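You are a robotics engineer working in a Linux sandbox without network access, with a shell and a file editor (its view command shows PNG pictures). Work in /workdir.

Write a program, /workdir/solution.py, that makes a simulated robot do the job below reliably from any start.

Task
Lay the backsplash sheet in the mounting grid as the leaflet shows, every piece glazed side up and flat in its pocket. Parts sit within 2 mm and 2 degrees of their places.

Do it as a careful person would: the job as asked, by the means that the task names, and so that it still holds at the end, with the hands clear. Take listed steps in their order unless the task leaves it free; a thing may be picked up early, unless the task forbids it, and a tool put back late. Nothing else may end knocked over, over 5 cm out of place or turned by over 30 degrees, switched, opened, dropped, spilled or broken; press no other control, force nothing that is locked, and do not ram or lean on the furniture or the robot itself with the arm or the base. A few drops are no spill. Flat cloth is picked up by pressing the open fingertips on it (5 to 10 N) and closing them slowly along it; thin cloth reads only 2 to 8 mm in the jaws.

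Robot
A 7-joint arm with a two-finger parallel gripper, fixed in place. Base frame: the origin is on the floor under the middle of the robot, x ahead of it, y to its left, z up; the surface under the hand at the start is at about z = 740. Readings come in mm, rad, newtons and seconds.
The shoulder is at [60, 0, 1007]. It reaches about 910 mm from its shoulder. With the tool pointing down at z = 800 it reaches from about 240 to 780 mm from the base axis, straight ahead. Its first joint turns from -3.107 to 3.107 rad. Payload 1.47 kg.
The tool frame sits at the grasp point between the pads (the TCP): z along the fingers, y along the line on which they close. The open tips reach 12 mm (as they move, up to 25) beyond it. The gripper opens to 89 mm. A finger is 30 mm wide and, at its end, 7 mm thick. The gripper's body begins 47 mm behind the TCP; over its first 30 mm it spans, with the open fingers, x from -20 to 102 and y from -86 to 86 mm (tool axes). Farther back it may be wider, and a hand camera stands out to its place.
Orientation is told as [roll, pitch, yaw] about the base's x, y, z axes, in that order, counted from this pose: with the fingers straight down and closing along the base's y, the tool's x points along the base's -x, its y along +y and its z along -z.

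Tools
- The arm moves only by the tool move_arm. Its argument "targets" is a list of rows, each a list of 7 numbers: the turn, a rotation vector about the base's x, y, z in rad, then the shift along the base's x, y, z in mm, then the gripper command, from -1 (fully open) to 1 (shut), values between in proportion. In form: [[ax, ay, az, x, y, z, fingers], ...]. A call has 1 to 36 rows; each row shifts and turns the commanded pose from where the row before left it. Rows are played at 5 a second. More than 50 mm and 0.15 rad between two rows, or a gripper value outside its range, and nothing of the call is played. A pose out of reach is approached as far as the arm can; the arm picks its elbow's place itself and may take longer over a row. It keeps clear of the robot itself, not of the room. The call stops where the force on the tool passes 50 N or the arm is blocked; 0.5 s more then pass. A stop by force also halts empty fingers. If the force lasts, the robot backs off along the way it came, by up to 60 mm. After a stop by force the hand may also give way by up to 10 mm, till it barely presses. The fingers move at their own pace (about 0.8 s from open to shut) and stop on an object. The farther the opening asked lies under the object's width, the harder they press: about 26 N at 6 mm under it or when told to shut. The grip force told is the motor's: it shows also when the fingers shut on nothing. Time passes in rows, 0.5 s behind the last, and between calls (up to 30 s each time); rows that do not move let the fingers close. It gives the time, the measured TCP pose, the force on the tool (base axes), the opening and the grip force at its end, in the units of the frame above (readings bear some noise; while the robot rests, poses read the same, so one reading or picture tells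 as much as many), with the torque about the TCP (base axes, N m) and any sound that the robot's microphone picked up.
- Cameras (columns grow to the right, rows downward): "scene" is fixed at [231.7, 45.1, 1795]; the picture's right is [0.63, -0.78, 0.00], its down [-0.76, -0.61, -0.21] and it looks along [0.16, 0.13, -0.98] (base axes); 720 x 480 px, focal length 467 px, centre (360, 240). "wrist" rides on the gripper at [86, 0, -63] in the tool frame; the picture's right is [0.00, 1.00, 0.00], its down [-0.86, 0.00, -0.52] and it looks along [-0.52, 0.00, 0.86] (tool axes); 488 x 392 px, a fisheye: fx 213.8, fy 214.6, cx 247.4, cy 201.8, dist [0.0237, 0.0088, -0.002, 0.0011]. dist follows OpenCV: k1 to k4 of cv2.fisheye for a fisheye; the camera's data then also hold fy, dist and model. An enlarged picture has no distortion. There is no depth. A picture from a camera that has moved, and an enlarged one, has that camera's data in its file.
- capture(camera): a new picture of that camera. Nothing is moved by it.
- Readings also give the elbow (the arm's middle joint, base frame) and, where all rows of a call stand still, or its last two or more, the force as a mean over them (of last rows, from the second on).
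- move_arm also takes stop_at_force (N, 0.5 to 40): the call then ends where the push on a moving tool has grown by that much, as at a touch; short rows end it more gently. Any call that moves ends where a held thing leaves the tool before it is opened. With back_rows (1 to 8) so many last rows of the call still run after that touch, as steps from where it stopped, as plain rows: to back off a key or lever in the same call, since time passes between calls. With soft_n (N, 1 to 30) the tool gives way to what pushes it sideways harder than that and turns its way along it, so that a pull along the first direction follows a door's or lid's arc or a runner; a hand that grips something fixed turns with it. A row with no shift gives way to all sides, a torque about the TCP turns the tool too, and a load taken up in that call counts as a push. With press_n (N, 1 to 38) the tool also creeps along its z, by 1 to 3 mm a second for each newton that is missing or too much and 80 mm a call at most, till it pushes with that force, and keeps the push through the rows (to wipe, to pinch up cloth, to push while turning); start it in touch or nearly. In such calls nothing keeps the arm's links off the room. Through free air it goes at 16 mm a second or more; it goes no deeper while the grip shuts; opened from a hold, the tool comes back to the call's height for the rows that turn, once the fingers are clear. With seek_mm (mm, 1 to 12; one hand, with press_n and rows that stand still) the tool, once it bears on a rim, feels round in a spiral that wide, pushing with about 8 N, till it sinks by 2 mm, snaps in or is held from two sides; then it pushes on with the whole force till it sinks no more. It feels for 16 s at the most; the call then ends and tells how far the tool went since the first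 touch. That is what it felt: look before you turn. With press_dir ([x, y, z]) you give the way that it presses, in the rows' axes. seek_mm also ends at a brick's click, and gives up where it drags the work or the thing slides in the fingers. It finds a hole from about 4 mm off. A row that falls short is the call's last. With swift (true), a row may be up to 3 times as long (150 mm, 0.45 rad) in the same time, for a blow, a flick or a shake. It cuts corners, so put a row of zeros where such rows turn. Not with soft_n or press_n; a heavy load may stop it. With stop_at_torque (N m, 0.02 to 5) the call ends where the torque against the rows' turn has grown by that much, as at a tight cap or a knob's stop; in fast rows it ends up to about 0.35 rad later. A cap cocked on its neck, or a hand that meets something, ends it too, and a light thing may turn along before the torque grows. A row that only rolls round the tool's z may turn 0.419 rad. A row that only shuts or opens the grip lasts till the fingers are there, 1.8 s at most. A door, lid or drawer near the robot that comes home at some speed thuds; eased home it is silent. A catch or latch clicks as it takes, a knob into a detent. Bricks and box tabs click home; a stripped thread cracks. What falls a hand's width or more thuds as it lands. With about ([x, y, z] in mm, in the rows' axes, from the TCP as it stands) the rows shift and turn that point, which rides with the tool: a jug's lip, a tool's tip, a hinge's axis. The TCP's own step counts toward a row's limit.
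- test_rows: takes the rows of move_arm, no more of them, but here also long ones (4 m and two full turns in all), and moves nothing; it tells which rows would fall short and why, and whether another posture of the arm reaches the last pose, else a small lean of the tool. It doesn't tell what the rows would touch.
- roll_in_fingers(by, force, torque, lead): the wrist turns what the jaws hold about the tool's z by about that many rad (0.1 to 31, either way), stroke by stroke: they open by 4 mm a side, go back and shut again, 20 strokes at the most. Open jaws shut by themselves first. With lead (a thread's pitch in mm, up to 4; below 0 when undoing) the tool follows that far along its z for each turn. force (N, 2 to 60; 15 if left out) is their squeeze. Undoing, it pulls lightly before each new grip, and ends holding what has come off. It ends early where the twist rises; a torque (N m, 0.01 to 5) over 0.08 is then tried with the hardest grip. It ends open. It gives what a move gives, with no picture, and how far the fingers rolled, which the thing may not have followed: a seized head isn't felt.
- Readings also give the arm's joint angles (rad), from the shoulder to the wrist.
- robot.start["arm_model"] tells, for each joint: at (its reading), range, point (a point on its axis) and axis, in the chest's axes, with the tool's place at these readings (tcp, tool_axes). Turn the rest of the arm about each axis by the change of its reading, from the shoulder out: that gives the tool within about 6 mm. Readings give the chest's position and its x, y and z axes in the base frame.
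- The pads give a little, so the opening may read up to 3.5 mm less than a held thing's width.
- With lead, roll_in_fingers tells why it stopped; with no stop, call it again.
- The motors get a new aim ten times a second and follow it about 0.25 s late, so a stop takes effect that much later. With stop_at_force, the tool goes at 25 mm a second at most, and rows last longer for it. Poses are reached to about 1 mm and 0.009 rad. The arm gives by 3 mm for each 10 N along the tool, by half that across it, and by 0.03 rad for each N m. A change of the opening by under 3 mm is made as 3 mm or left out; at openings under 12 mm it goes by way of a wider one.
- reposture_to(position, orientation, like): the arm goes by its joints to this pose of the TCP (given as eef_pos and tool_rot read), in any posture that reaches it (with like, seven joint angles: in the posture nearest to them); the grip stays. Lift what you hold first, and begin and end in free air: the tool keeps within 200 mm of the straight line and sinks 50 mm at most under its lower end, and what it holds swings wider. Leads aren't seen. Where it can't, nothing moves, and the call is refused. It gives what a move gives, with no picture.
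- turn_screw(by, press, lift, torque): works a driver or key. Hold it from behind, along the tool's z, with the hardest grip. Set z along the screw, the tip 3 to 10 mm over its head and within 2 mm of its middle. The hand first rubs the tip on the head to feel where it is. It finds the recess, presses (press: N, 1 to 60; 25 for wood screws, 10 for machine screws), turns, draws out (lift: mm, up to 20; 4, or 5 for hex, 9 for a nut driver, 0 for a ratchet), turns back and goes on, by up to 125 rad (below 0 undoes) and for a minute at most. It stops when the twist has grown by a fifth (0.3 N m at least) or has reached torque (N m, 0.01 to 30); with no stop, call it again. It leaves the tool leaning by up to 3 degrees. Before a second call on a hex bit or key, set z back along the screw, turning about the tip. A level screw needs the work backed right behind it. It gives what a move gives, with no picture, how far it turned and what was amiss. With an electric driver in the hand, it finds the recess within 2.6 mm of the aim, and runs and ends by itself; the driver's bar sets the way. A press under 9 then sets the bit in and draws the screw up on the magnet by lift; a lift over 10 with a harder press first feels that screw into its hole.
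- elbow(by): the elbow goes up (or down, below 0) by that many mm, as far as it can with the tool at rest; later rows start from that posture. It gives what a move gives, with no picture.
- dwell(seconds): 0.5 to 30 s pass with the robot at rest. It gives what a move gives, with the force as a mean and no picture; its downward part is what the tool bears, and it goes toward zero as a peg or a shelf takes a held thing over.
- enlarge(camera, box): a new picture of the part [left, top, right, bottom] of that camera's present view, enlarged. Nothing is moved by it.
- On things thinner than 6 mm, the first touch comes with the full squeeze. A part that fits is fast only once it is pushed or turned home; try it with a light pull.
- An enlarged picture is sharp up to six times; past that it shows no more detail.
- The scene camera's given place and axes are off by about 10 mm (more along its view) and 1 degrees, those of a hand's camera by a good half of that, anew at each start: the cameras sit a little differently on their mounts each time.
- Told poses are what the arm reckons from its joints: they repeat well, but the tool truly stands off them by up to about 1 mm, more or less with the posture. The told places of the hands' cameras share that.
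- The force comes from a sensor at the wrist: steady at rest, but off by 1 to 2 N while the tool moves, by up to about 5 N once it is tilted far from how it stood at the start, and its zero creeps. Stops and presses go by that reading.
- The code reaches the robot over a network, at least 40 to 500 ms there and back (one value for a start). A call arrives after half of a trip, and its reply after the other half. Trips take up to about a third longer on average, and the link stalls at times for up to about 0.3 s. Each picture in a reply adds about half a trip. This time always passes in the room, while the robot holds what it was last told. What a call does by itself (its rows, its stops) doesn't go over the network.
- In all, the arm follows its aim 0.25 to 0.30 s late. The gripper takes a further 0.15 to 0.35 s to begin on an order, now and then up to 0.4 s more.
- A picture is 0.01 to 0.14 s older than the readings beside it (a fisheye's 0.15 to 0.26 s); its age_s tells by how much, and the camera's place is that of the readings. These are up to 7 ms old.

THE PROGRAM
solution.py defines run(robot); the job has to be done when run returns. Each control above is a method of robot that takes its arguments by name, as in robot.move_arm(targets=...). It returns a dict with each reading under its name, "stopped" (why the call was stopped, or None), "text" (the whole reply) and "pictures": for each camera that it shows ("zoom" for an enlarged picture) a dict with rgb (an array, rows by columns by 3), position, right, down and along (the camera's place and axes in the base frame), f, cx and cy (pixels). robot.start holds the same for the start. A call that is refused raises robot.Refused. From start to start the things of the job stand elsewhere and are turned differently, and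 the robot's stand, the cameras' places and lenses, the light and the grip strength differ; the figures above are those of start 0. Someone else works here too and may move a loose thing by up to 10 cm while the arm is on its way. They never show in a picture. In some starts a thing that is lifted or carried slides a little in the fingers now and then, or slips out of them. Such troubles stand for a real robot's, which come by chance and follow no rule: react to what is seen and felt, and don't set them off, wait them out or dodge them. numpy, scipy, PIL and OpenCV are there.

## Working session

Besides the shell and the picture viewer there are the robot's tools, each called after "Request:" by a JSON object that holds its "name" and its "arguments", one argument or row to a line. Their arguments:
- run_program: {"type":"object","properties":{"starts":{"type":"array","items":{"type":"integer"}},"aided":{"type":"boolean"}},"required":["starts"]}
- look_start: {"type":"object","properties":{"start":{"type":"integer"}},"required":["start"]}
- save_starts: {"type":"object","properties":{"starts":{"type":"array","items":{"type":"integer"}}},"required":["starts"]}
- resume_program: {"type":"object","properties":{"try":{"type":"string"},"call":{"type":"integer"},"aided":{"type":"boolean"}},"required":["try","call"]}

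Start 0 reads:
time_s: 0.0
eef_pos: [341.4, 164.6, 1076.6]
tool_rot: [0.0, 0.002, 0.0]
force: [0.0, 0.0, 0.0]
wrist_torque: [0.0, 0.0, 0.0]
opening: 88.8
grasp_force: 0.0
joint angles: [1.03, -0.564, -0.367, 2.203, -0.194, 1.475, -2.407]
elbow: [17.0, -108.0, 1280.9]
chest position: [0.0, 0.2, 1007.0]
chest axes: [[1.0, -0.0002, 0.0], [0.0002, 1.0, 0.0], [0.0, 0.0, 1.0]]
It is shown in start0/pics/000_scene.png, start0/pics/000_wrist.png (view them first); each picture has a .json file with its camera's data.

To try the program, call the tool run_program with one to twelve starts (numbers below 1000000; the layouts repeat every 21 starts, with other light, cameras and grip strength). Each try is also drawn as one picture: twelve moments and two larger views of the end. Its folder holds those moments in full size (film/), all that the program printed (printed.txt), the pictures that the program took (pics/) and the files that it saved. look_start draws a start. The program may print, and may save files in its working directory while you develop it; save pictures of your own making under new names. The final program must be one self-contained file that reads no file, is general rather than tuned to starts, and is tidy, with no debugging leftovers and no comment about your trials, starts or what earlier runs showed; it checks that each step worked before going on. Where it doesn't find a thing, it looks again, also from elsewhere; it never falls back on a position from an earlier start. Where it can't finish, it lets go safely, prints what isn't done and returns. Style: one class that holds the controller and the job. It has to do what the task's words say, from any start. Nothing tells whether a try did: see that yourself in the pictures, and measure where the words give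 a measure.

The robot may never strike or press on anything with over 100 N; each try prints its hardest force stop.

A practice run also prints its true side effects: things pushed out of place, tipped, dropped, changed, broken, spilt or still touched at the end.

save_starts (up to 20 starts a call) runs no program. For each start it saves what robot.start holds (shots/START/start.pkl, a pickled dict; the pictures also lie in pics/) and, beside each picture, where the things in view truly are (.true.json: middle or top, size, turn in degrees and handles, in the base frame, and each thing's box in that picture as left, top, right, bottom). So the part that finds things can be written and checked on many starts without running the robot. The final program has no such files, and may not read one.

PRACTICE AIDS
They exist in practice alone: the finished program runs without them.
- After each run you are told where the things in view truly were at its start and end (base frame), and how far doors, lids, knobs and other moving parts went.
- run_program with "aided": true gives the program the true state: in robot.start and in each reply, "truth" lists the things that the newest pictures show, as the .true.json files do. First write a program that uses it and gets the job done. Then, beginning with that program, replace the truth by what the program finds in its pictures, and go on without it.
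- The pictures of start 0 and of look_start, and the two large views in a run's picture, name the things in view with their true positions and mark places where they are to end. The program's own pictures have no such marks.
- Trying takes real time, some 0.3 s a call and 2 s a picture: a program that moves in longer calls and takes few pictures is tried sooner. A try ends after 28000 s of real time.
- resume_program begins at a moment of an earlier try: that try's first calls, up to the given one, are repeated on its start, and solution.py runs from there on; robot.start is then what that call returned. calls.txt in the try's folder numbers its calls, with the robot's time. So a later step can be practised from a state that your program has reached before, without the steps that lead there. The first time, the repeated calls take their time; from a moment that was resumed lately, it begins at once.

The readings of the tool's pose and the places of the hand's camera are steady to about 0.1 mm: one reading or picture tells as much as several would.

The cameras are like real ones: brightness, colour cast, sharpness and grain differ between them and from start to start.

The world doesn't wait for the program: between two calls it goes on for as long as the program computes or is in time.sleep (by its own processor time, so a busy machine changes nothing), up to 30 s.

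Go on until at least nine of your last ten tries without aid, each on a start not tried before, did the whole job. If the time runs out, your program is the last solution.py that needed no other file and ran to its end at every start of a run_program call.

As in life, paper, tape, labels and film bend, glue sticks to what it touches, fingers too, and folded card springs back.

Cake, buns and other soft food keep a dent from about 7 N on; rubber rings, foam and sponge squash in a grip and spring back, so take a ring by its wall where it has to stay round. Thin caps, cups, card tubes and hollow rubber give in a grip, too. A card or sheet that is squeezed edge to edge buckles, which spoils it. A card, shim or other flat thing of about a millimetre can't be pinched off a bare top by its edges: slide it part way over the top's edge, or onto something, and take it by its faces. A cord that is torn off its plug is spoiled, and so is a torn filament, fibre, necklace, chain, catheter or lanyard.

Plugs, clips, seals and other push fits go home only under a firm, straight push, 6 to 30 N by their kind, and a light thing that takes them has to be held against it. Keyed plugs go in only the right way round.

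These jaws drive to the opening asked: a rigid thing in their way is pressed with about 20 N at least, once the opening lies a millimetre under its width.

```bash
cd /workdir; ls -laR . | head -50; cat start0/pics/*.json; nproc; python3 -c "import cv2, scipy, numpy; print(cv2.__version__, scipy.__version__, numpy.__version__)"
```

```text
.:
total 16
drwxr-xr-x  4 agent agent 4096 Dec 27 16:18 .
drwxr-xr-x 22 root  root  4096 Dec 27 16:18 ..
drwxr-xr-x  2 agent agent 4096 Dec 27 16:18 pics
drwxr-xr-x  3 agent agent 4096 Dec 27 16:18 start0

./pics:
total 8
drwxr-xr-x 2 agent agent 4096 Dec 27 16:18 .
drwxr-xr-x 4 agent agent 4096 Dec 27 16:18 ..

./start0:
total 12
drwxr-xr-x 3 agent agent 4096 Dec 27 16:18 .
drwxr-xr-x 4 agent agent 4096 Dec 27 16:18 ..
drwxr-xr-x 2 agent agent 4096 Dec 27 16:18 pics

./start0/pics:
total 832
drwxr-xr-x 2 agent agent   4096 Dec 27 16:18 .
drwxr-xr-x 3 agent agent   4096 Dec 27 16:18 ..
-rw-r--r-- 1 agent agent    195 Jan  1  1970 000_scene.json
-rw-r--r-- 1 agent agent 576287 Jan  1  1970 000_scene.png
-rw-r--r-- 1 agent agent    266 Jan  1  1970 000_wrist.json
-rw-r--r-- 1 agent agent 257614 Jan  1  1970 000_wrist.png
{"position": [231.7, 45.1, 1795.0], "right": [0.6253, -0.7804, 0.0], "down": [-0.7636, -0.6118, -0.2062], "along": [0.1609, 0.1289, -0.9785], "f": 466.8, "cx": 360.0, "cy": 240.0, "age_s": 0.135}{"position": [255.9, 165.1, 1139.6], "right": [0.0002, 1.0, 0.0001], "down": [0.8567, -0.0002, 0.5159], "along": [0.5159, -0.0, -0.8567], "f": 213.8, "cx": 247.4, "cy": 201.8, "fy": 214.6, "dist": [0.0237, 0.0088, -0.002, 0.0011], "model": "fisheye", "age_s": 0.215}2
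4.12.0 1.16.1 2.3.5
```

View /workdir/start0/pics/000_scene.png

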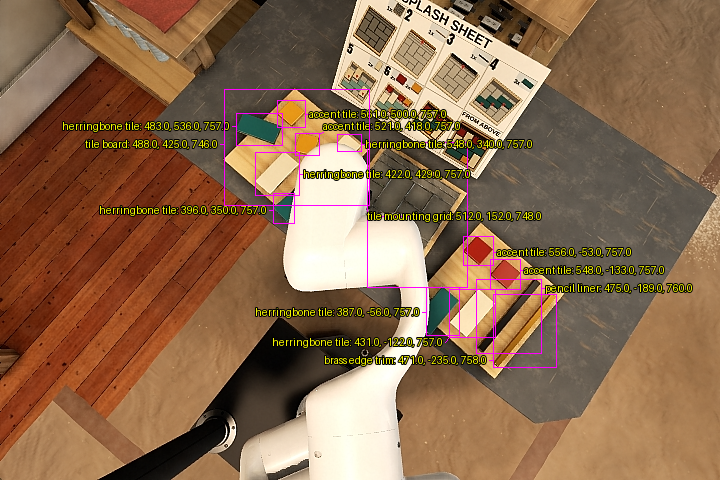

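View /workdir/start0/pics/000_wrist.png

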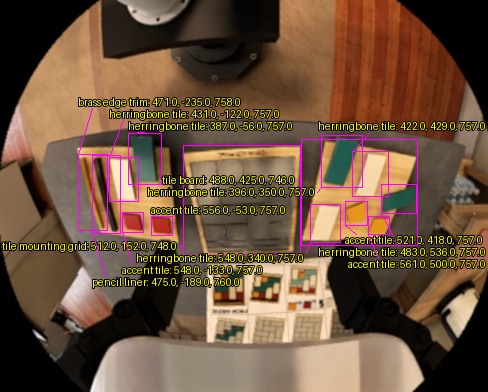

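Request:
{"name": "save_starts", "arguments": {
  "starts": [0,1,2,3,4,5,6,7,8,9,10,11,12,13,14,15,16,17,18,19]
}}

```text
shots/0: start.pkl, pics/000_scene.true.json, pics/000_wrist.true.json
shots/1: start.pkl, pics/000_scene.true.json, pics/000_wrist.true.json
shots/2: start.pkl, pics/000_scene.true.json, pics/000_wrist.true.json
shots/3: start.pkl, pics/000_scene.true.json, pics/000_wrist.true.json
shots/4: start.pkl, pics/000_scene.true.json, pics/000_wrist.true.json
shots/5: start.pkl, pics/000_scene.true.json, pics/000_wrist.true.json
shots/6: start.pkl, pics/000_scene.true.json, pics/000_wrist.true.json
shots/7: start.pkl, pics/000_scene.true.json, pics/000_wrist.true.json
shots/8: start.pkl, pics/000_scene.true.json, pics/000_wrist.true.json
shots/9: start.pkl, pics/000_scene.true.json, pics/000_wrist.true.json
shots/10: start.pkl, pics/000_scene.true.json, pics/000_wrist.true.json
shots/11: start.pkl, pics/000_scene.true.json, pics/000_wrist.true.json
shots/12: start.pkl, pics/000_scene.true.json, pics/000_wrist.true.json
shots/13: start.pkl, pics/000_scene.true.json, pics/000_wrist.true.json
shots/14: start.pkl, pics/000_scene.true.json, pics/000_wrist.true.json
shots/15: start.pkl, pics/000_scene.true.json, pics/000_wrist.true.json
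shots/16: start.pkl, pics/000_scene.true.json, pics/000_wrist.true.json
shots/17: start.pkl, pics/000_scene.true.json, pics/000_wrist.true.json
shots/18: start.pkl, pics/000_scene.true.json, pics/000_wrist.true.json
shots/19: start.pkl, pics/000_scene.true.json, pics/000_wrist.true.json
```

Request:
{"name": "look_start", "arguments": {
  "start": 1
}}

```text
time_s: 0.0
eef_pos: [460.1, 48.8, 1060.4]
tool_rot: [0.0, 0.001, -0.002]
force: [0.0, 0.0, 0.0]
wrist_torque: [0.0, 0.0, 0.0]
opening: 88.8
grasp_force: 0.1
joint angles: [1.557, -0.721, -1.033, 1.998, -0.602, 1.567, -2.477]
elbow: [102.9, -173.9, 1245.0]
chest position: [0.0, 0.1, 1007.2]
chest axes: [[1.0, 0.0004, 0.0], [-0.0004, 1.0, 0.0], [0.0, 0.0, 1.0]]
pictures: runs/002_start1/pics/000_scene.png, runs/002_start1/pics/000_wrist.png
```

```bash
cd /workdir; ls -R shots/0; cat shots/0/pics/000_scene.true.json; echo; python3 -c "
import pickle
d=pickle.load(open('shots/0/start.pkl','rb'))
for k,v in d.items():
    if k=='pictures':
        for c,p in v.items(): print(c,{a:(b.shape if hasattr(b,'shape') and b.ndim>1 else b) for a,b in p.items()})
    else: print(k,v)
"
```

```text
shots/0:
pics
start.pkl

shots/0/pics:
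000_scene.json
000_scene.png
000_scene.true.json
000_wrist.json
000_wrist.png
000_wrist.true.json
{"time_s": 0.0, "things": [{"name": "tile mounting grid", "centre": [512.0, 152.0, 748.0], "size": [232.0, 276.0, 17.0], "yaw": -87.0, "tilt": 0, "foot_top_z": [740.0, 757.0], "box": [367, 142, 467, 287]}, {"name": "herringbone tile", "centre": [396.0, 350.0, 757.0], "size": [100.0, 48.0, 10.0], "yaw": -10.0, "tilt": 0, "foot_top_z": [752.0, 762.0], "box": [273, 193, 294, 223]}, {"name": "herringbone tile", "centre": [422.0, 429.0, 757.0], "size": [100.0, 48.0, 10.0], "yaw": -4.0, "tilt": 0, "foot_top_z": [752.0, 762.0], "box": [255, 152, 299, 195]}, {"name": "herringbone tile", "centre": [483.0, 536.0, 757.0], "size": [100.0, 48.0, 10.0], "yaw": 106.0, "tilt": 0, "foot_top_z": [752.0, 762.0], "box": [236, 113, 282, 145]}, {"name": "herringbone tile", "centre": [548.0, 340.0, 757.0], "size": [100.0, 48.0, 10.0], "yaw": -4.0, "tilt": 0, "foot_top_z": [752.0, 762.0], "box": [337, 134, 361, 151]}, {"name": "herringbone tile", "centre": [387.0, -56.0, 757.0], "size": [100.0, 48.0, 10.0], "yaw": -5.0, "tilt": 0, "foot_top_z": [752.0, 762.0], "box": [426, 287, 459, 335]}, {"name": "herringbone tile", "centre": [431.0, -122.0, 757.0], "size": [100.0, 48.0, 10.0], "yaw": -5.0, "tilt": 0, "foot_top_z": [752.0, 762.0], "box": [449, 289, 495, 337]}, {"name": "accent tile", "centre": [521.0, 418.0, 757.0], "size": [48.0, 48.0, 10.0], "yaw": 114.0, "tilt": 0, "foot_top_z": [752.0, 762.0], "box": [295, 133, 319, 155]}, {"name": "accent tile", "centre": [556.0, -53.0, 757.0], "size": [48.0, 48.0, 10.0], "yaw": -5.0, "tilt": 0, "foot_top_z": [752.0, 762.0], "box": [463, 236, 493, 265]}, {"name": "accent tile", "centre": [548.0, -133.0, 757.0], "size": [48.0, 48.0, 10.0], "yaw": -5.0, "tilt":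 0, "foot_top_z": [752.0, 762.0], "box": [490, 259, 520, 289]}, {"name": "accent tile", "centre": [561.0, 500.0, 757.0], "size": [48.0, 48.0, 10.0], "yaw": -4.0, "tilt": 0, "foot_top_z": [752.0, 762.0], "box": [277, 100, 305, 127]}, {"name": "pencil liner", "centre": [475.0, -189.0, 760.0], "size": [204.0, 16.0, 16.0], "yaw": -5.0, "tilt": 0, "foot_top_z": [752.0, 768.0], "box": [476, 279, 541, 353]}, {"name": "brass edge trim", "centre": [471.0, -235.0, 758.0], "size": [204.0, 12.0, 12.0], "yaw": -5.0, "tilt": 0, "foot_top_z": [752.0, 764.0], "box": [493, 294, 556, 367]}, {"name": "tile board", "centre": [488.0, 425.0, 746.0], "size": [244.0, 250.0, 12.0], "yaw": -94.0, "tilt": 0, "foot_top_z": [740.0, 752.0], "box": [224, 89, 369, 205]}]}
stopped None
text time_s: 0.0
eef_pos: [341.4, 164.6, 1076.6]
tool_rot: [0.0, 0.002, 0.0]
force: [0.0, 0.0, 0.0]
wrist_torque: [0.0, 0.0, 0.0]
opening: 88.8
grasp_force: 0.0
joint angles: [1.03, -0.564, -0.367, 2.203, -0.194, 1.475, -2.407]
elbow: [17.0, -108.0, 1280.9]
chest position: [0.0, 0.2, 1007.0]
chest axes: [[1.0, -0.0002, 0.0], [0.0002, 1.0, 0.0], [0.0, 0.0, 1.0]]
time_s 0.0
eef_pos [341.4, 164.6, 1076.6]
tool_rot [0.0, 0.002, 0.0]
force [0.0, 0.0, 0.0]
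wrist_torque [0.0, 0.0, 0.0]
opening 88.8
grasp_force 0.0
joint angles [1.03, -0.564, -0.367, 2.203, -0.194, 1.475, -2.407]
elbow [17.0, -108.0, 1280.9]
chest position [0.0, 0.2, 1007.0]
chest axes [[1.0, -0.0002, 0.0], [0.0002, 1.0, 0.0], [0.0, 0.0, 1.0]]
scene {'position': array([ 231.7,   45.1, 1795. ]), 'right': array([ 0.6253, -0.7804,  0.    ]), 'down': array([-0.7636, -0.6118, -0.2062]), 'along': array([ 0.1609,  0.1289, -0.9785]), 'f': 466.8, 'cx': 360.0, 'cy': 240.0, 'age_s': 0.135, 'rgb': (480, 720, 3)}
wrist {'position': array([ 255.9,  165.1, 1139.6]), 'right': array([2.e-04, 1.e+00, 1.e-04]), 'down': array([ 8.567e-01, -2.000e-04,  5.159e-01]), 'along': array([ 0.5159, -0.    , -0.8567]), 'f': 213.8, 'cx': 247.4, 'cy': 201.8, 'fy': 214.6, 'dist': array([ 0.0237,  0.0088, -0.002 ,  0.0011]), 'model': 'fisheye', 'age_s': 0.215, 'rgb': (392, 488, 3)}
arm_model {'at': [1.03027, -0.56357, -0.36704, 2.20173, -0.19321, 1.4755, -2.40646], 'range': [[-3.05433, 3.05433], [-2.02458, 2.05949], [-3.05433, 3.05433], [-0.05236, 3.15905], [-3.05433, 3.05433], [-1.65806, 3.10669], [-3.05433, 3.05433]], 'point': [[60.0, 0.0, 0.0], [60.0, 0.0, 0.0], [-20.5, -134.2, 247.7], [16.9, -108.4, 273.9], [285.3, 114.0, 316.6], [285.3, 114.0, 316.6], [341.6, 165.0, 219.6]], 'axis': [[0.0, 0.0, 1.0], [-0.8574, 0.5146, 0.0], [-0.2749, -0.458, 0.8454], [-0.6442, 0.7405, 0.1917], [0.7385, 0.6674, -0.0962], [-0.6704, 0.742, 0.0005], [-0.0011, -0.0002, -1.0]], 'slides': [False, False, False, False, False, False, False], 'tcp': [341.4, 164.9, 69.8], 'tool_axes': [[-1.0, 0.0004, 0.0011], [0.0004, 1.0, -0.0002], [-0.0011, -0.0002, -1.0]]}
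```

View /workdir/runs/002_start1/pics/000_scene.png

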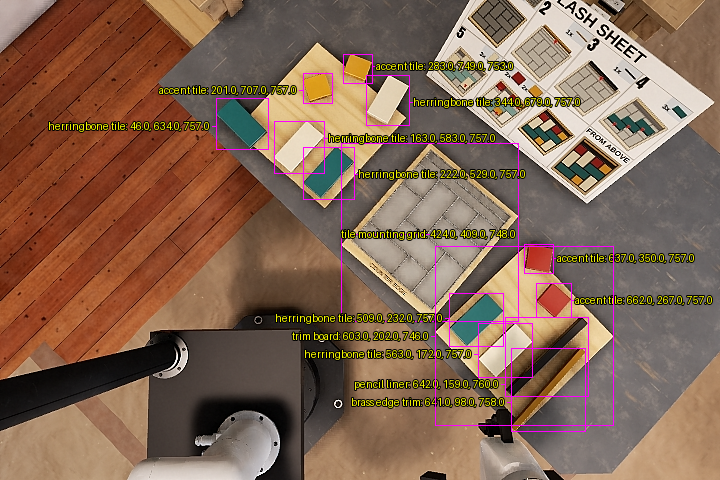

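View /workdir/shots/0/pics/000_scene.png

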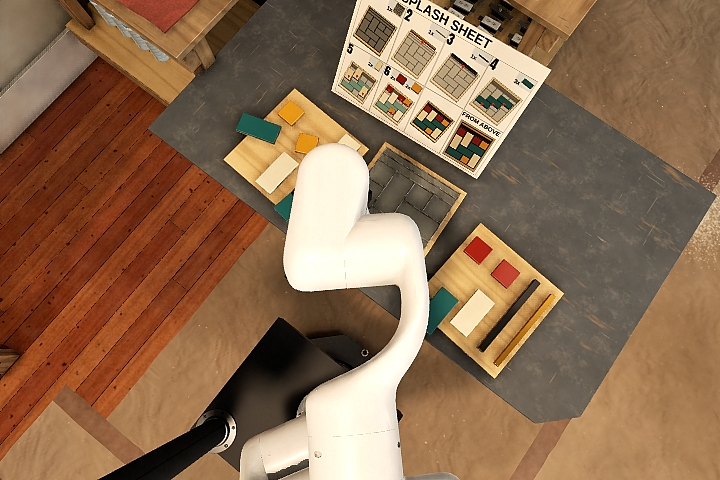

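```bash
cd /workdir; mkdir -p tmp; python3 -c "
import cv2, numpy as np, json
for g in range(4):
    ims=[cv2.imread(f'shots/{s}/pics/000_scene.png') for s in range(g*5,g*5+5)]
    for i,im in enumerate(ims): cv2.putText(im,str(g*5+i),(10,30),0,1,(0,255,0),2)
    ims.append(np.zeros_like(ims[0]))
    cv2.imwrite(f'tmp/m{g}.png',np.vstack([np.hstack(ims[i*2:i*2+2]) for i in range(3)]))
for s in range(20):
    T={}
    import pickle
    d=pickle.load(open(f'shots/{s}/start.pkl','rb'))
    print('START',s,d['eef_pos'],d['tool_rot'],d['chest position'],d['scene']['position'],d['scene']['f'])
    seen=set()
    for c in ['scene','wrist']:
        for t in json.load(open(f'shots/{s}/pics/000_{c}.true.json'))['things']:
            k=(t['name'],tuple(t['centre']))
            if k in seen: continue
            seen.add(k)
            if s<3 or 'tile' not in t['name'].split()[-1]: print('   ',t['name'],t['centre'],t['size'],t['yaw'],t['tilt'],t['foot_top_z'], {k:v for k,v in t.items() if k not in ('name','centre','size','yaw','tilt','foot_top_z','box')})
"
```

```text
Traceback (most recent call last):
  File "<string>", line 12, in <module>
    print('START',s,d['eef_pos'],d['tool_rot'],d['chest position'],d['scene']['position'],d['scene']['f'])
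                                                                   ~^^^^^^^^^
KeyError: 'scene'
```

View /workdir/tmp/m0.png

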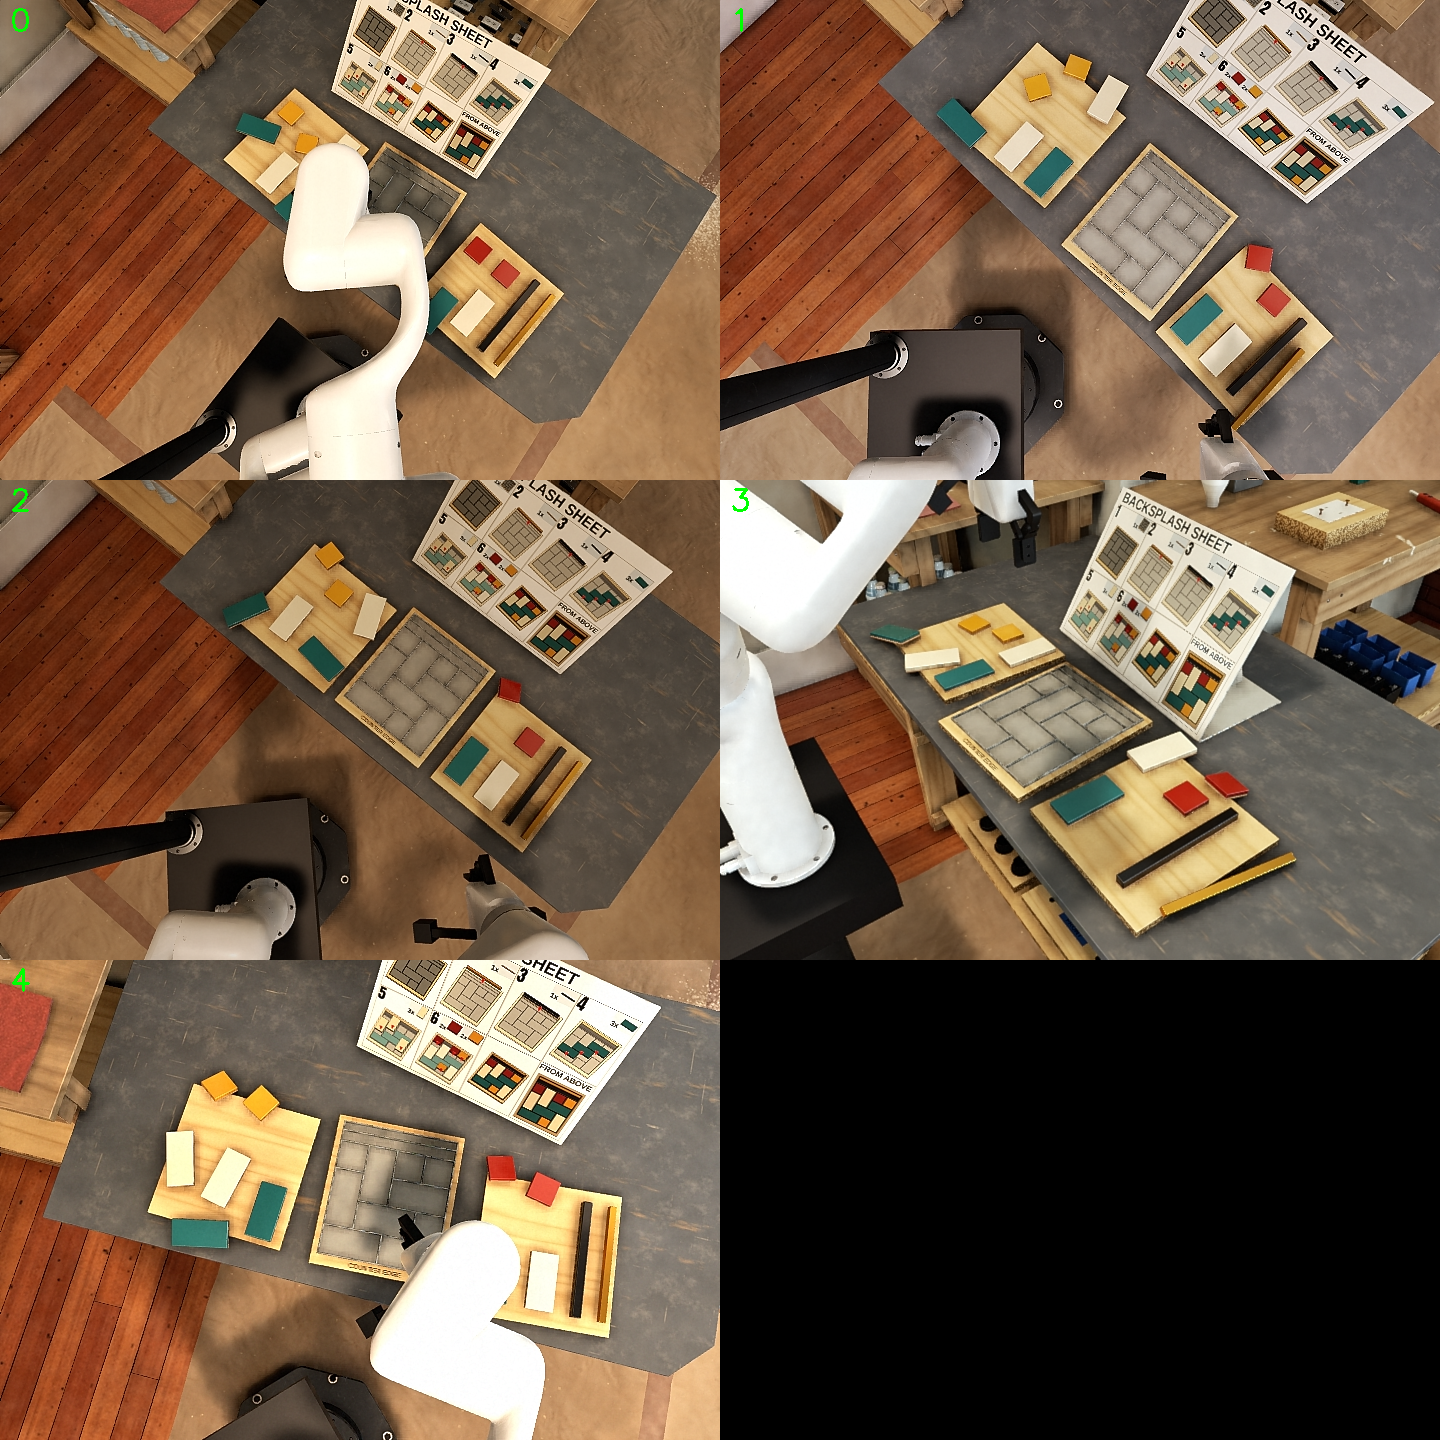

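View /workdir/tmp/m1.png

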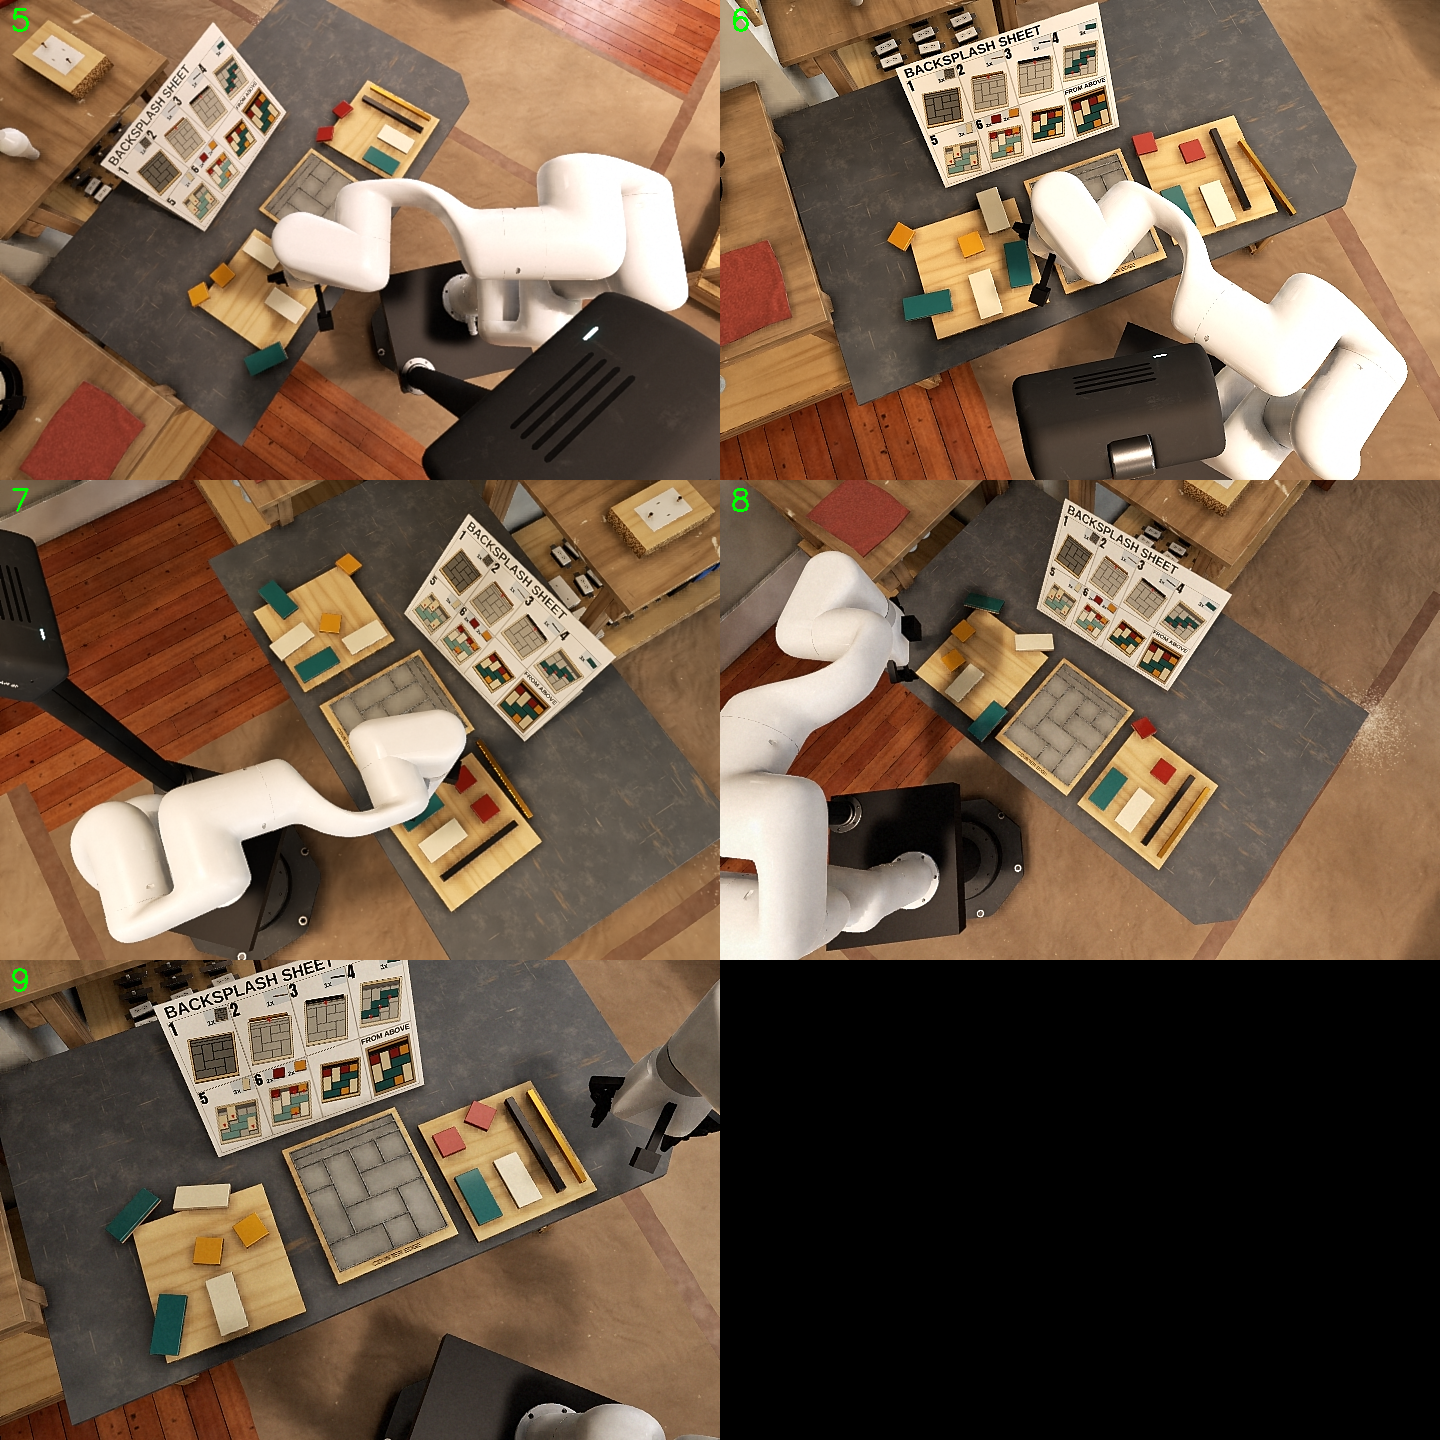

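```bash
cd /workdir; cat > tmp/ls.py <<'E'
import cv2, numpy as np, json, pickle,sys
for s in range(20):
    d=pickle.load(open(f'shots/{s}/start.pkl','rb'))
    sc=d['pictures']['scene']; w=d['pictures']['wrist']
    print('START',s,d['eef_pos'],d['tool_rot'],d['chest position'],sc['position'],sc['f'],w['f'],w['rgb'].shape, sc['rgb'].shape)
    seen=set(); n=0
    for c in ['scene','wrist']:
        for t in json.load(open(f'shots/{s}/pics/000_{c}.true.json'))['things']:
            k=(t['name'],tuple(t['centre']))
            if k in seen: continue
            seen.add(k)
            if 'tile' not in t['name'].split()[-1] or t['tilt'] or t['centre'][2]!=757: print('   ',t['name'],t['centre'],t['size'],t['yaw'],t['tilt'],t['foot_top_z'], {k:v for k,v in t.items() if k not in ('name','centre','size','yaw','tilt','foot_top_z','box')})
E
python3 tmp/ls.py
```

```text
START 0 [341.4, 164.6, 1076.6] [0.0, 0.002, 0.0] [0.0, 0.2, 1007.0] [ 231.7   45.1 1795. ] 466.8 213.8 (392, 488, 3) (480, 720, 3)
    tile mounting grid [512.0, 152.0, 748.0] [232.0, 276.0, 17.0] -87.0 0 [740.0, 757.0] {}
    pencil liner [475.0, -189.0, 760.0] [204.0, 16.0, 16.0] -5.0 0 [752.0, 768.0] {}
    brass edge trim [471.0, -235.0, 758.0] [204.0, 12.0, 12.0] -5.0 0 [752.0, 764.0] {}
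    tile board [488.0, 425.0, 746.0] [244.0, 250.0, 12.0] -94.0 0 [740.0, 752.0] {}
START 1 [460.1, 48.8, 1060.4] [0.0, 0.001, -0.002] [0.0, 0.1, 1007.2] [ 288.   278.2 1823.7] 542.2 213.8 (392, 488, 3) (480, 720, 3)
    tile mounting grid [424.0, 409.0, 748.0] [232.0, 276.0, 17.0] -42.0 0 [740.0, 757.0] {}
    herringbone tile [344.0, 679.0, 757.0] [100.0, 48.0, 10.0] 61.0 13 [740.0, 773.0] {}
    accent tile [283.0, 749.0, 753.0] [48.0, 48.0, 10.0] -20.0 16 [740.0, 767.0] {}
    pencil liner [642.0, 159.0, 760.0] [204.0, 16.0, 16.0] 42.0 0 [752.0, 768.0] {}
    brass edge trim [641.0, 98.0, 758.0] [204.0, 12.0, 12.0] -134.0 0 [752.0, 764.0] {}
    trim board [603.0, 202.0, 746.0] [244.0, 250.0, 12.0] -48.0 0 [740.0, 752.0] {}
START 2 [429.7, 26.0, 1044.8] [0.0, 0.0, 0.0] [-0.1, 0.0, 1006.9] [ 265.4  207.7 1802.4] 494.6 213.8 (392, 488, 3) (480, 720, 3)
    tile mounting grid [418.0, 436.0, 748.0] [232.0, 276.0, 17.0] -45.0 0 [740.0, 757.0] {}
    herringbone tile [61.0, 640.0, 755.0] [100.0, 48.0, 10.0] 18.0 13 [740.0, 770.0] {}
    accent tile [620.0, 404.0, 755.0] [48.0, 48.0, 10.0] 159.0 19 [740.0, 770.0] {}
    pencil liner [642.0, 195.0, 760.0] [204.0, 16.0, 16.0] 45.0 0 [752.0, 768.0] {}
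    brass edge trim [675.0, 163.0, 758.0] [204.0, 12.0, 12.0] 45.0 0 [752.0, 764.0] {}
    trim board [601.0, 236.0, 746.0] [244.0, 250.0, 12.0] -45.0 0 [740.0, 752.0] {}
START 3 [460.8, 45.7, 1063.6] [0.001, -0.002, -0.002] [-0.1, 0.0, 1007.1] [  69.  -695.1 1435.5] 643.9 213.8 (392, 488, 3) (480, 720, 3)
    tile mounting grid [491.0, 18.0, 748.0] [232.0, 276.0, 17.0] -85.0 0 [740.0, 757.0] {}
    herringbone tile [390.0, 419.0, 756.0] [100.0, 48.0, 10.0] -71.0 11 [740.0, 772.0] {}
    accent tile [630.0, -265.0, 753.0] [48.0, 48.0, 10.0] -93.0 19 [740.0, 766.0] {}
    pencil liner [492.0, -316.0, 760.0] [204.0, 16.0, 16.0] 0.0 0 [752.0, 768.0] {}
    brass edge trim [509.0, -394.0, 753.0] [204.0, 12.0, 12.0] -8.0 20 [740.0, 766.0] {}
    backsplash leaflet [771.0, 47.0, 873.0] [420.0, 193.0, 265.0] -91.0 0 [740.0, 1005.0] {}
    tile board [506.0, 288.0, 746.0] [244.0, 250.0, 12.0] -91.0 0 [740.0, 752.0] {}
    trim board [492.0, -258.0, 746.0] [244.0, 250.0, 12.0] -90.0 0 [740.0, 752.0] {}
START 4 [392.7, 245.4, 1054.1] [0.002, -0.002, 0.005] [0.1, 0.0, 1006.9] [ 286.9  267.7 1831.1] 621.5 213.8 (392, 488, 3) (480, 720, 3)
    tile mounting grid [446.0, 407.0, 748.0] [232.0, 276.0, 17.0] -42.0 0 [740.0, 757.0] {}
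    herringbone tile [130.0, 523.0, 754.0] [100.0, 48.0, 10.0] -34.0 16 [740.0, 769.0] {}
    accent tile [649.0, 351.0, 753.0] [48.0, 48.0, 10.0] -31.0 17 [740.0, 766.0] {}
    accent tile [289.0, 745.0, 755.0] [48.0, 48.0, 10.0] -82.0 18 [740.0, 770.0] {}
    pencil liner [678.0, 143.0, 760.0] [204.0, 16.0, 16.0] 49.0 0 [752.0, 768.0] {}
    brass edge trim [713.0, 113.0, 758.0] [204.0, 12.0, 12.0] 49.0 0 [752.0, 764.0] {}
    trim board [634.0, 181.0, 746.0] [244.0, 250.0, 12.0] -41.0 0 [740.0, 752.0] {}
START 5 [145.4, 349.2, 1032.9] [-0.002, 0.0, 0.0] [0.2, 0.0, 1007.0] [   9.2  317.8 1784.5] 393.2 213.8 (392, 488, 3) (480, 720, 3)
    tile mounting grid [385.0, 318.0, 748.0] [232.0, 276.0, 17.0] -49.0 0 [740.0, 757.0] {}
    herringbone tile [18.0, 534.0, 755.0] [100.0, 48.0, 10.0] -76.0 11 [740.0, 770.0] {}
    accent tile [211.0, 680.0, 754.0] [48.0, 48.0, 10.0] -72.0 16 [740.0, 767.0] {}
    accent tile [598.0, 275.0, 755.0] [48.0, 48.0, 10.0] -18.0 20 [740.0, 771.0] {}
    accent tile [667.0, 210.0, 755.0] [48.0, 48.0, 10.0] 28.0 20 [740.0, 770.0] {}
    pencil liner [621.0, 71.0, 760.0] [204.0, 16.0, 16.0] 46.0 0 [752.0, 768.0] {}
    brass edge trim [654.0, 39.0, 758.0] [204.0, 12.0, 12.0] 46.0 0 [752.0, 764.0] {}
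    tile board [184.0, 512.0, 746.0] [244.0, 250.0, 12.0] -45.0 0 [740.0, 752.0] {}
START 6 [162.3, 351.8, 1048.9] [-0.002, 0.0, 0.002] [0.1, 0.1, 1006.9] [-114.2  194.5 2107.1] 659.4 213.8 (392, 488, 3) (480, 720, 3)
    tile mounting grid [345.0, 367.0, 748.0] [232.0, 276.0, 17.0] -47.0 0 [740.0, 757.0] {}
    accent tile [148.0, 737.0, 753.0] [48.0, 48.0, 10.0] -100.0 15 [740.0, 767.0] {}
    pencil liner [567.0, 129.0, 760.0] [204.0, 16.0, 16.0] 41.0 0 [752.0, 768.0] {}
    brass edge trim [581.0, 47.0, 756.0] [204.0, 12.0, 12.0] -125.0 19 [740.0, 772.0] {}
    tile board [150.0, 558.0, 746.0] [244.0, 250.0, 12.0] -49.0 0 [740.0, 752.0] {}
START 7 [410.4, 238.7, 1042.7] [0.0, 0.0, 0.0] [-0.0, -0.1, 1007.1] [ 349.2  -17.5 2095.1] 618.4 213.8 (392, 488, 3) (480, 720, 3)
    tile mounting grid [348.0, 436.0, 748.0] [232.0, 276.0, 17.0] -45.0 0 [740.0, 757.0] {}
    accent tile [144.0, 797.0, 753.0] [48.0, 48.0, 10.0] -30.0 16 [740.0, 766.0] {}
    pencil liner [586.0, 184.0, 760.0] [204.0, 16.0, 16.0] 49.0 0 [752.0, 768.0] {}
    brass edge trim [612.0, 356.0, 746.0] [204.0, 12.0, 12.0] -45.0 90 [740.0, 752.0] {}
    trim board [542.0, 221.0, 746.0] [244.0, 250.0, 12.0] -41.0 0 [740.0, 752.0] {}
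START 8 [159.2, 447.6, 1002.0] [0.0, 0.0, 0.002] [-0.1, 0.0, 1007.0] [ 447.4   73.7 1780.1] 414.8 213.8 (392, 488, 3) (480, 720, 3)
    tile mounting grid [454.0, 330.0, 748.0] [232.0, 276.0, 17.0] -45.0 0 [740.0, 757.0] {}
    herringbone tile [271.0, 691.0, 754.0] [100.0, 48.0, 10.0] -21.0 22 [740.0, 767.0] {}
    herringbone tile [396.0, 559.0, 755.0] [100.0, 48.0, 10.0] -1.0 12 [740.0, 771.0] {}
    accent tile [651.0, 296.0, 757.0] [48.0, 48.0, 10.0] -64.0 23 [740.0, 773.0] {}
    pencil liner [677.0, 89.0, 760.0] [204.0, 16.0, 16.0] 45.0 0 [752.0, 768.0] {}
    brass edge trim [710.0, 57.0, 758.0] [204.0, 12.0, 12.0] 45.0 0 [752.0, 764.0] {}
    tile board [254.0, 512.0, 746.0] [244.0, 250.0, 12.0] -45.0 0 [740.0, 752.0] {}
START 9 [471.1, 95.2, 1038.0] [0.0, 0.0, 0.002] [-0.2, 0.1, 1006.9] [ -20.1  307.5 1784.2] 607.6 213.8 (392, 488, 3) (480, 720, 3)
    tile mounting grid [348.0, 435.0, 748.0] [232.0, 276.0, 17.0] -45.0 0 [740.0, 757.0] {}
    herringbone tile [147.0, 809.0, 752.0] [100.0, 48.0, 10.0] -14.0 19 [740.0, 765.0] {}
    herringbone tile [223.0, 708.0, 754.0] [100.0, 48.0, 10.0] -66.0 14 [740.0, 769.0] {}
    pencil liner [548.0, 182.0, 760.0] [204.0, 16.0, 16.0] 46.0 0 [752.0, 768.0] {}
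    brass edge trim [581.0, 150.0, 758.0] [204.0, 12.0, 12.0] 46.0 0 [752.0, 764.0] {}
    trim board [507.0, 222.0, 746.0] [244.0, 250.0, 12.0] -44.0 0 [740.0, 752.0] {}
START 10 [388.1, 343.4, 1019.4] [0.0, 0.0, -0.002] [0.0, -0.1, 1006.9] [ 193.8  552.1 2097.8] 637.8 213.8 (392, 488, 3) (480, 720, 3)
    tile mounting grid [561.0, 140.0, 748.0] [232.0, 276.0, 17.0] -87.0 0 [740.0, 757.0] {}
    herringbone tile [513.0, 566.0, 755.0] [100.0, 48.0, 10.0] -122.0 11 [740.0, 770.0] {}
    accent tile [664.0, -85.0, 753.0] [48.0, 48.0, 10.0] -178.0 21 [740.0, 766.0] {}
    accent tile [412.0, 542.0, 755.0] [48.0, 48.0, 10.0] 148.0 19 [740.0, 771.0] {}
    pencil liner [531.0, -197.0, 760.0] [204.0, 16.0, 16.0] 2.0 0 [752.0, 768.0] {}
    brass edge trim [532.0, -243.0, 758.0] [204.0, 12.0, 12.0] 2.0 0 [752.0, 764.0] {}
    tile board [542.0, 432.0, 746.0] [244.0, 250.0, 12.0] -90.0 0 [740.0, 752.0] {}
START 11 [309.2, 379.7, 1050.5] [0.0, -0.002, 0.003] [0.1, -0.1, 1007.0] [ 108.9  -36.5 2081.4] 659.4 213.8 (392, 488, 3) (480, 720, 3)
    tile mounting grid [366.0, 391.0, 748.0] [232.0, 276.0, 17.0] -44.0 0 [740.0, 757.0] {}
    accent tile [592.0, 351.0, 753.0] [48.0, 48.0, 10.0] 57.0 19 [740.0, 767.0] {}
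    accent tile [641.0, 303.0, 754.0] [48.0, 48.0, 10.0] -123.0 21 [740.0, 769.0] {}
    pencil liner [612.0, 149.0, 760.0] [204.0, 16.0, 16.0] 48.0 0 [752.0, 768.0] {}
    brass edge trim [646.0, 118.0, 758.0] [204.0, 12.0, 12.0] 48.0 0 [752.0, 764.0] {}
    tile board [154.0, 596.0, 746.0] [244.0, 250.0, 12.0] -47.0 0 [740.0, 752.0] {}
    trim board [569.0, 188.0, 746.0] [244.0, 250.0, 12.0] -42.0 0 [740.0, 752.0] {}
    backsplash leaflet [648.0, 570.0, 873.0] [420.0, 193.0, 265.0] -35.0 0 [740.0, 1005.0] {}
START 12 [301.6, 424.1, 1021.2] [0.0, 0.0, 0.0] [-0.1, 0.2, 1007.0] [ 219.4   91.8 2162.9] 659.4 213.8 (392, 488, 3) (480, 720, 3)
    tile mounting grid [404.0, 434.0, 748.0] [232.0, 276.0, 17.0] -43.0 0 [740.0, 757.0] {}
    accent tile [191.0, 783.0, 753.0] [48.0, 48.0, 10.0] -17.0 16 [740.0, 767.0] {}
    pencil liner [639.0, 207.0, 760.0] [204.0, 16.0, 16.0] 46.0 0 [752.0, 768.0] {}
    brass edge trim [754.0, 215.0, 755.0] [204.0, 12.0, 12.0] 25.0 13 [740.0, 770.0] {}
    tile board [219.0, 618.0, 746.0] [244.0, 250.0, 12.0] -45.0 0 [740.0, 752.0] {}
    backsplash leaflet [570.0, 722.0, 873.0] [420.0, 193.0, 265.0] -34.0 0 [740.0, 1005.0] {}
    trim board [597.0, 248.0, 746.0] [244.0, 250.0, 12.0] -44.0 0 [740.0, 752.0] {}
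START 13 [214.8, 457.4, 1062.5] [0.0, 0.0, 0.0] [0.2, 0.1, 1007.1] [ 126.   266.9 1817.8] 591.8 213.8 (392, 488, 3) (480, 720, 3)
    tile mounting grid [330.0, 396.0, 748.0] [232.0, 276.0, 17.0] -40.0 0 [740.0, 757.0] {}
    accent tile [125.0, 754.0, 753.0] [48.0, 48.0, 10.0] -71.0 16 [740.0, 767.0] {}
    pencil liner [568.0, 147.0, 760.0] [204.0, 16.0, 16.0] 57.0 0 [752.0, 768.0] {}
    brass edge trim [607.0, 122.0, 758.0] [204.0, 12.0, 12.0] 57.0 0 [752.0, 764.0] {}
    tile board [101.0, 585.0, 746.0] [244.0, 250.0, 12.0] -44.0 0 [740.0, 752.0] {}
    backsplash leaflet [530.0, 625.0, 873.0] [420.0, 193.0, 265.0] -48.0 0 [740.0, 1005.0] {}
START 14 [299.3, 359.5, 1082.3] [0.0, -0.002, 0.005] [-0.2, -0.0, 1006.9] [ 130.   128.8 1774. ] 518.9 213.8 (392, 488, 3) (480, 720, 3)
    tile mounting grid [358.0, 444.0, 748.0] [232.0, 276.0, 17.0] -41.0 0 [740.0, 757.0] {}
    accent tile [184.0, 774.0, 756.0] [48.0, 48.0, 10.0] -176.0 20 [740.0, 772.0] {}
    pencil liner [619.0, 169.0, 760.0] [204.0, 16.0, 16.0] 41.0 0 [752.0, 768.0] {}
    brass edge trim [650.0, 135.0, 758.0] [204.0, 12.0, 12.0] 41.0 0 [752.0, 764.0] {}
START 15 [367.9, 134.3, 1054.0] [0.0, 0.002, 0.0] [-0.1, -0.1, 1006.8] [ 245.6   39.9 1813.4] 562.4 213.8 (392, 488, 3) (480, 720, 3)
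    tile mounting grid [483.0, 148.0, 748.0] [232.0, 276.0, 17.0] -92.0 0 [740.0, 757.0] {}
    accent tile [502.0, 561.0, 756.0] [48.0, 48.0, 10.0] 69.0 22 [740.0, 773.0] {}
    pencil liner [532.0, -185.0, 760.0] [204.0, 16.0, 16.0] -6.0 0 [752.0, 768.0] {}
    brass edge trim [527.0, -231.0, 758.0] [204.0, 12.0, 12.0] -6.0 0 [752.0, 764.0] {}
    trim board [539.0, -128.0, 746.0] [244.0, 250.0, 12.0] -96.0 0 [740.0, 752.0] {}
START 16 [169.1, 397.6, 1002.1] [0.0, 0.0, 0.002] [0.0, 0.0, 1007.0] [  63.7  518.  1765.4] 398.2 213.8 (392, 488, 3) (480, 720, 3)
    tile mounting grid [488.0, 449.0, 748.0] [232.0, 276.0, 17.0] -45.0 0 [740.0, 757.0] {}
    herringbone tile [106.0, 606.0, 755.0] [100.0, 48.0, 10.0] -45.0 22 [740.0, 770.0] {}
    pencil liner [713.0, 195.0, 760.0] [204.0, 16.0, 16.0] 45.0 0 [752.0, 768.0] {}
    brass edge trim [745.0, 163.0, 758.0] [204.0, 12.0, 12.0] 45.0 0 [752.0, 764.0] {}
    tile board [272.0, 618.0, 746.0] [244.0, 250.0, 12.0] -48.0 0 [740.0, 752.0] {}
START 17 [131.4, 463.3, 1025.0] [0.0, 0.0, 0.0] [0.1, -0.0, 1006.8] [   8.9  543.3 1804.1] 401.7 213.8 (392, 488, 3) (480, 720, 3)
    tile mounting grid [383.0, 400.0, 748.0] [232.0, 276.0, 17.0] -45.0 0 [740.0, 757.0] {}
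    accent tile [626.0, 330.0, 753.0] [48.0, 48.0, 10.0] -143.0 18 [740.0, 766.0] {}
    accent tile [200.0, 727.0, 757.0] [48.0, 48.0, 10.0] 9.0 22 [740.0, 773.0] {}
    pencil liner [603.0, 166.0, 760.0] [204.0, 16.0, 16.0] 48.0 0 [752.0, 768.0] {}
    brass edge trim [638.0, 136.0, 758.0] [204.0, 12.0, 12.0] 48.0 0 [752.0, 764.0] {}
    tile board [160.0, 586.0, 746.0] [244.0, 250.0, 12.0] -46.0 0 [740.0, 752.0] {}
START 18 [372.1, 31.8, 1081.0] [0.0, 0.0, 0.0] [0.1, -0.1, 1007.1] [ -19.7  325.1 1758.5] 415.6 213.8 (392, 488, 3) (480, 720, 3)
    tile mounting grid [384.0, 308.0, 748.0] [232.0, 276.0, 17.0] -39.0 0 [740.0, 757.0] {}
    pencil liner [623.0, 61.0, 760.0] [204.0, 16.0, 16.0] 40.0 0 [752.0, 768.0] {}
    brass edge trim [652.0, 26.0, 758.0] [204.0, 12.0, 12.0] 40.0 0 [752.0, 764.0] {}
    trim board [585.0, 105.0, 746.0] [244.0, 250.0, 12.0] -50.0 0 [740.0, 752.0] {}
START 19 [502.0, -35.8, 1052.0] [-0.001, 0.0, 0.0] [0.2, 0.1, 1007.0] [ 206.5   82.3 1779.2] 484.7 213.8 (392, 488, 3) (480, 720, 3)
    tile mounting grid [350.0, 339.0, 748.0] [232.0, 276.0, 17.0] -46.0 0 [740.0, 757.0] {}
    herringbone tile [3.0, 503.0, 754.0] [100.0, 48.0, 10.0] -56.0 17 [740.0, 767.0] {}
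    accent tile [154.0, 725.0, 756.0] [48.0, 48.0, 10.0] -169.0 28 [740.0, 771.0] {}
    pencil liner [569.0, 101.0, 760.0] [204.0, 16.0, 16.0] 42.0 0 [752.0, 768.0] {}
    brass edge trim [599.0, 67.0, 758.0] [204.0, 12.0, 12.0] 42.0 0 [752.0, 764.0] {}
    trim board [530.0, 144.0, 746.0] [244.0, 250.0, 12.0] -48.0 0 [740.0, 752.0] {}
```

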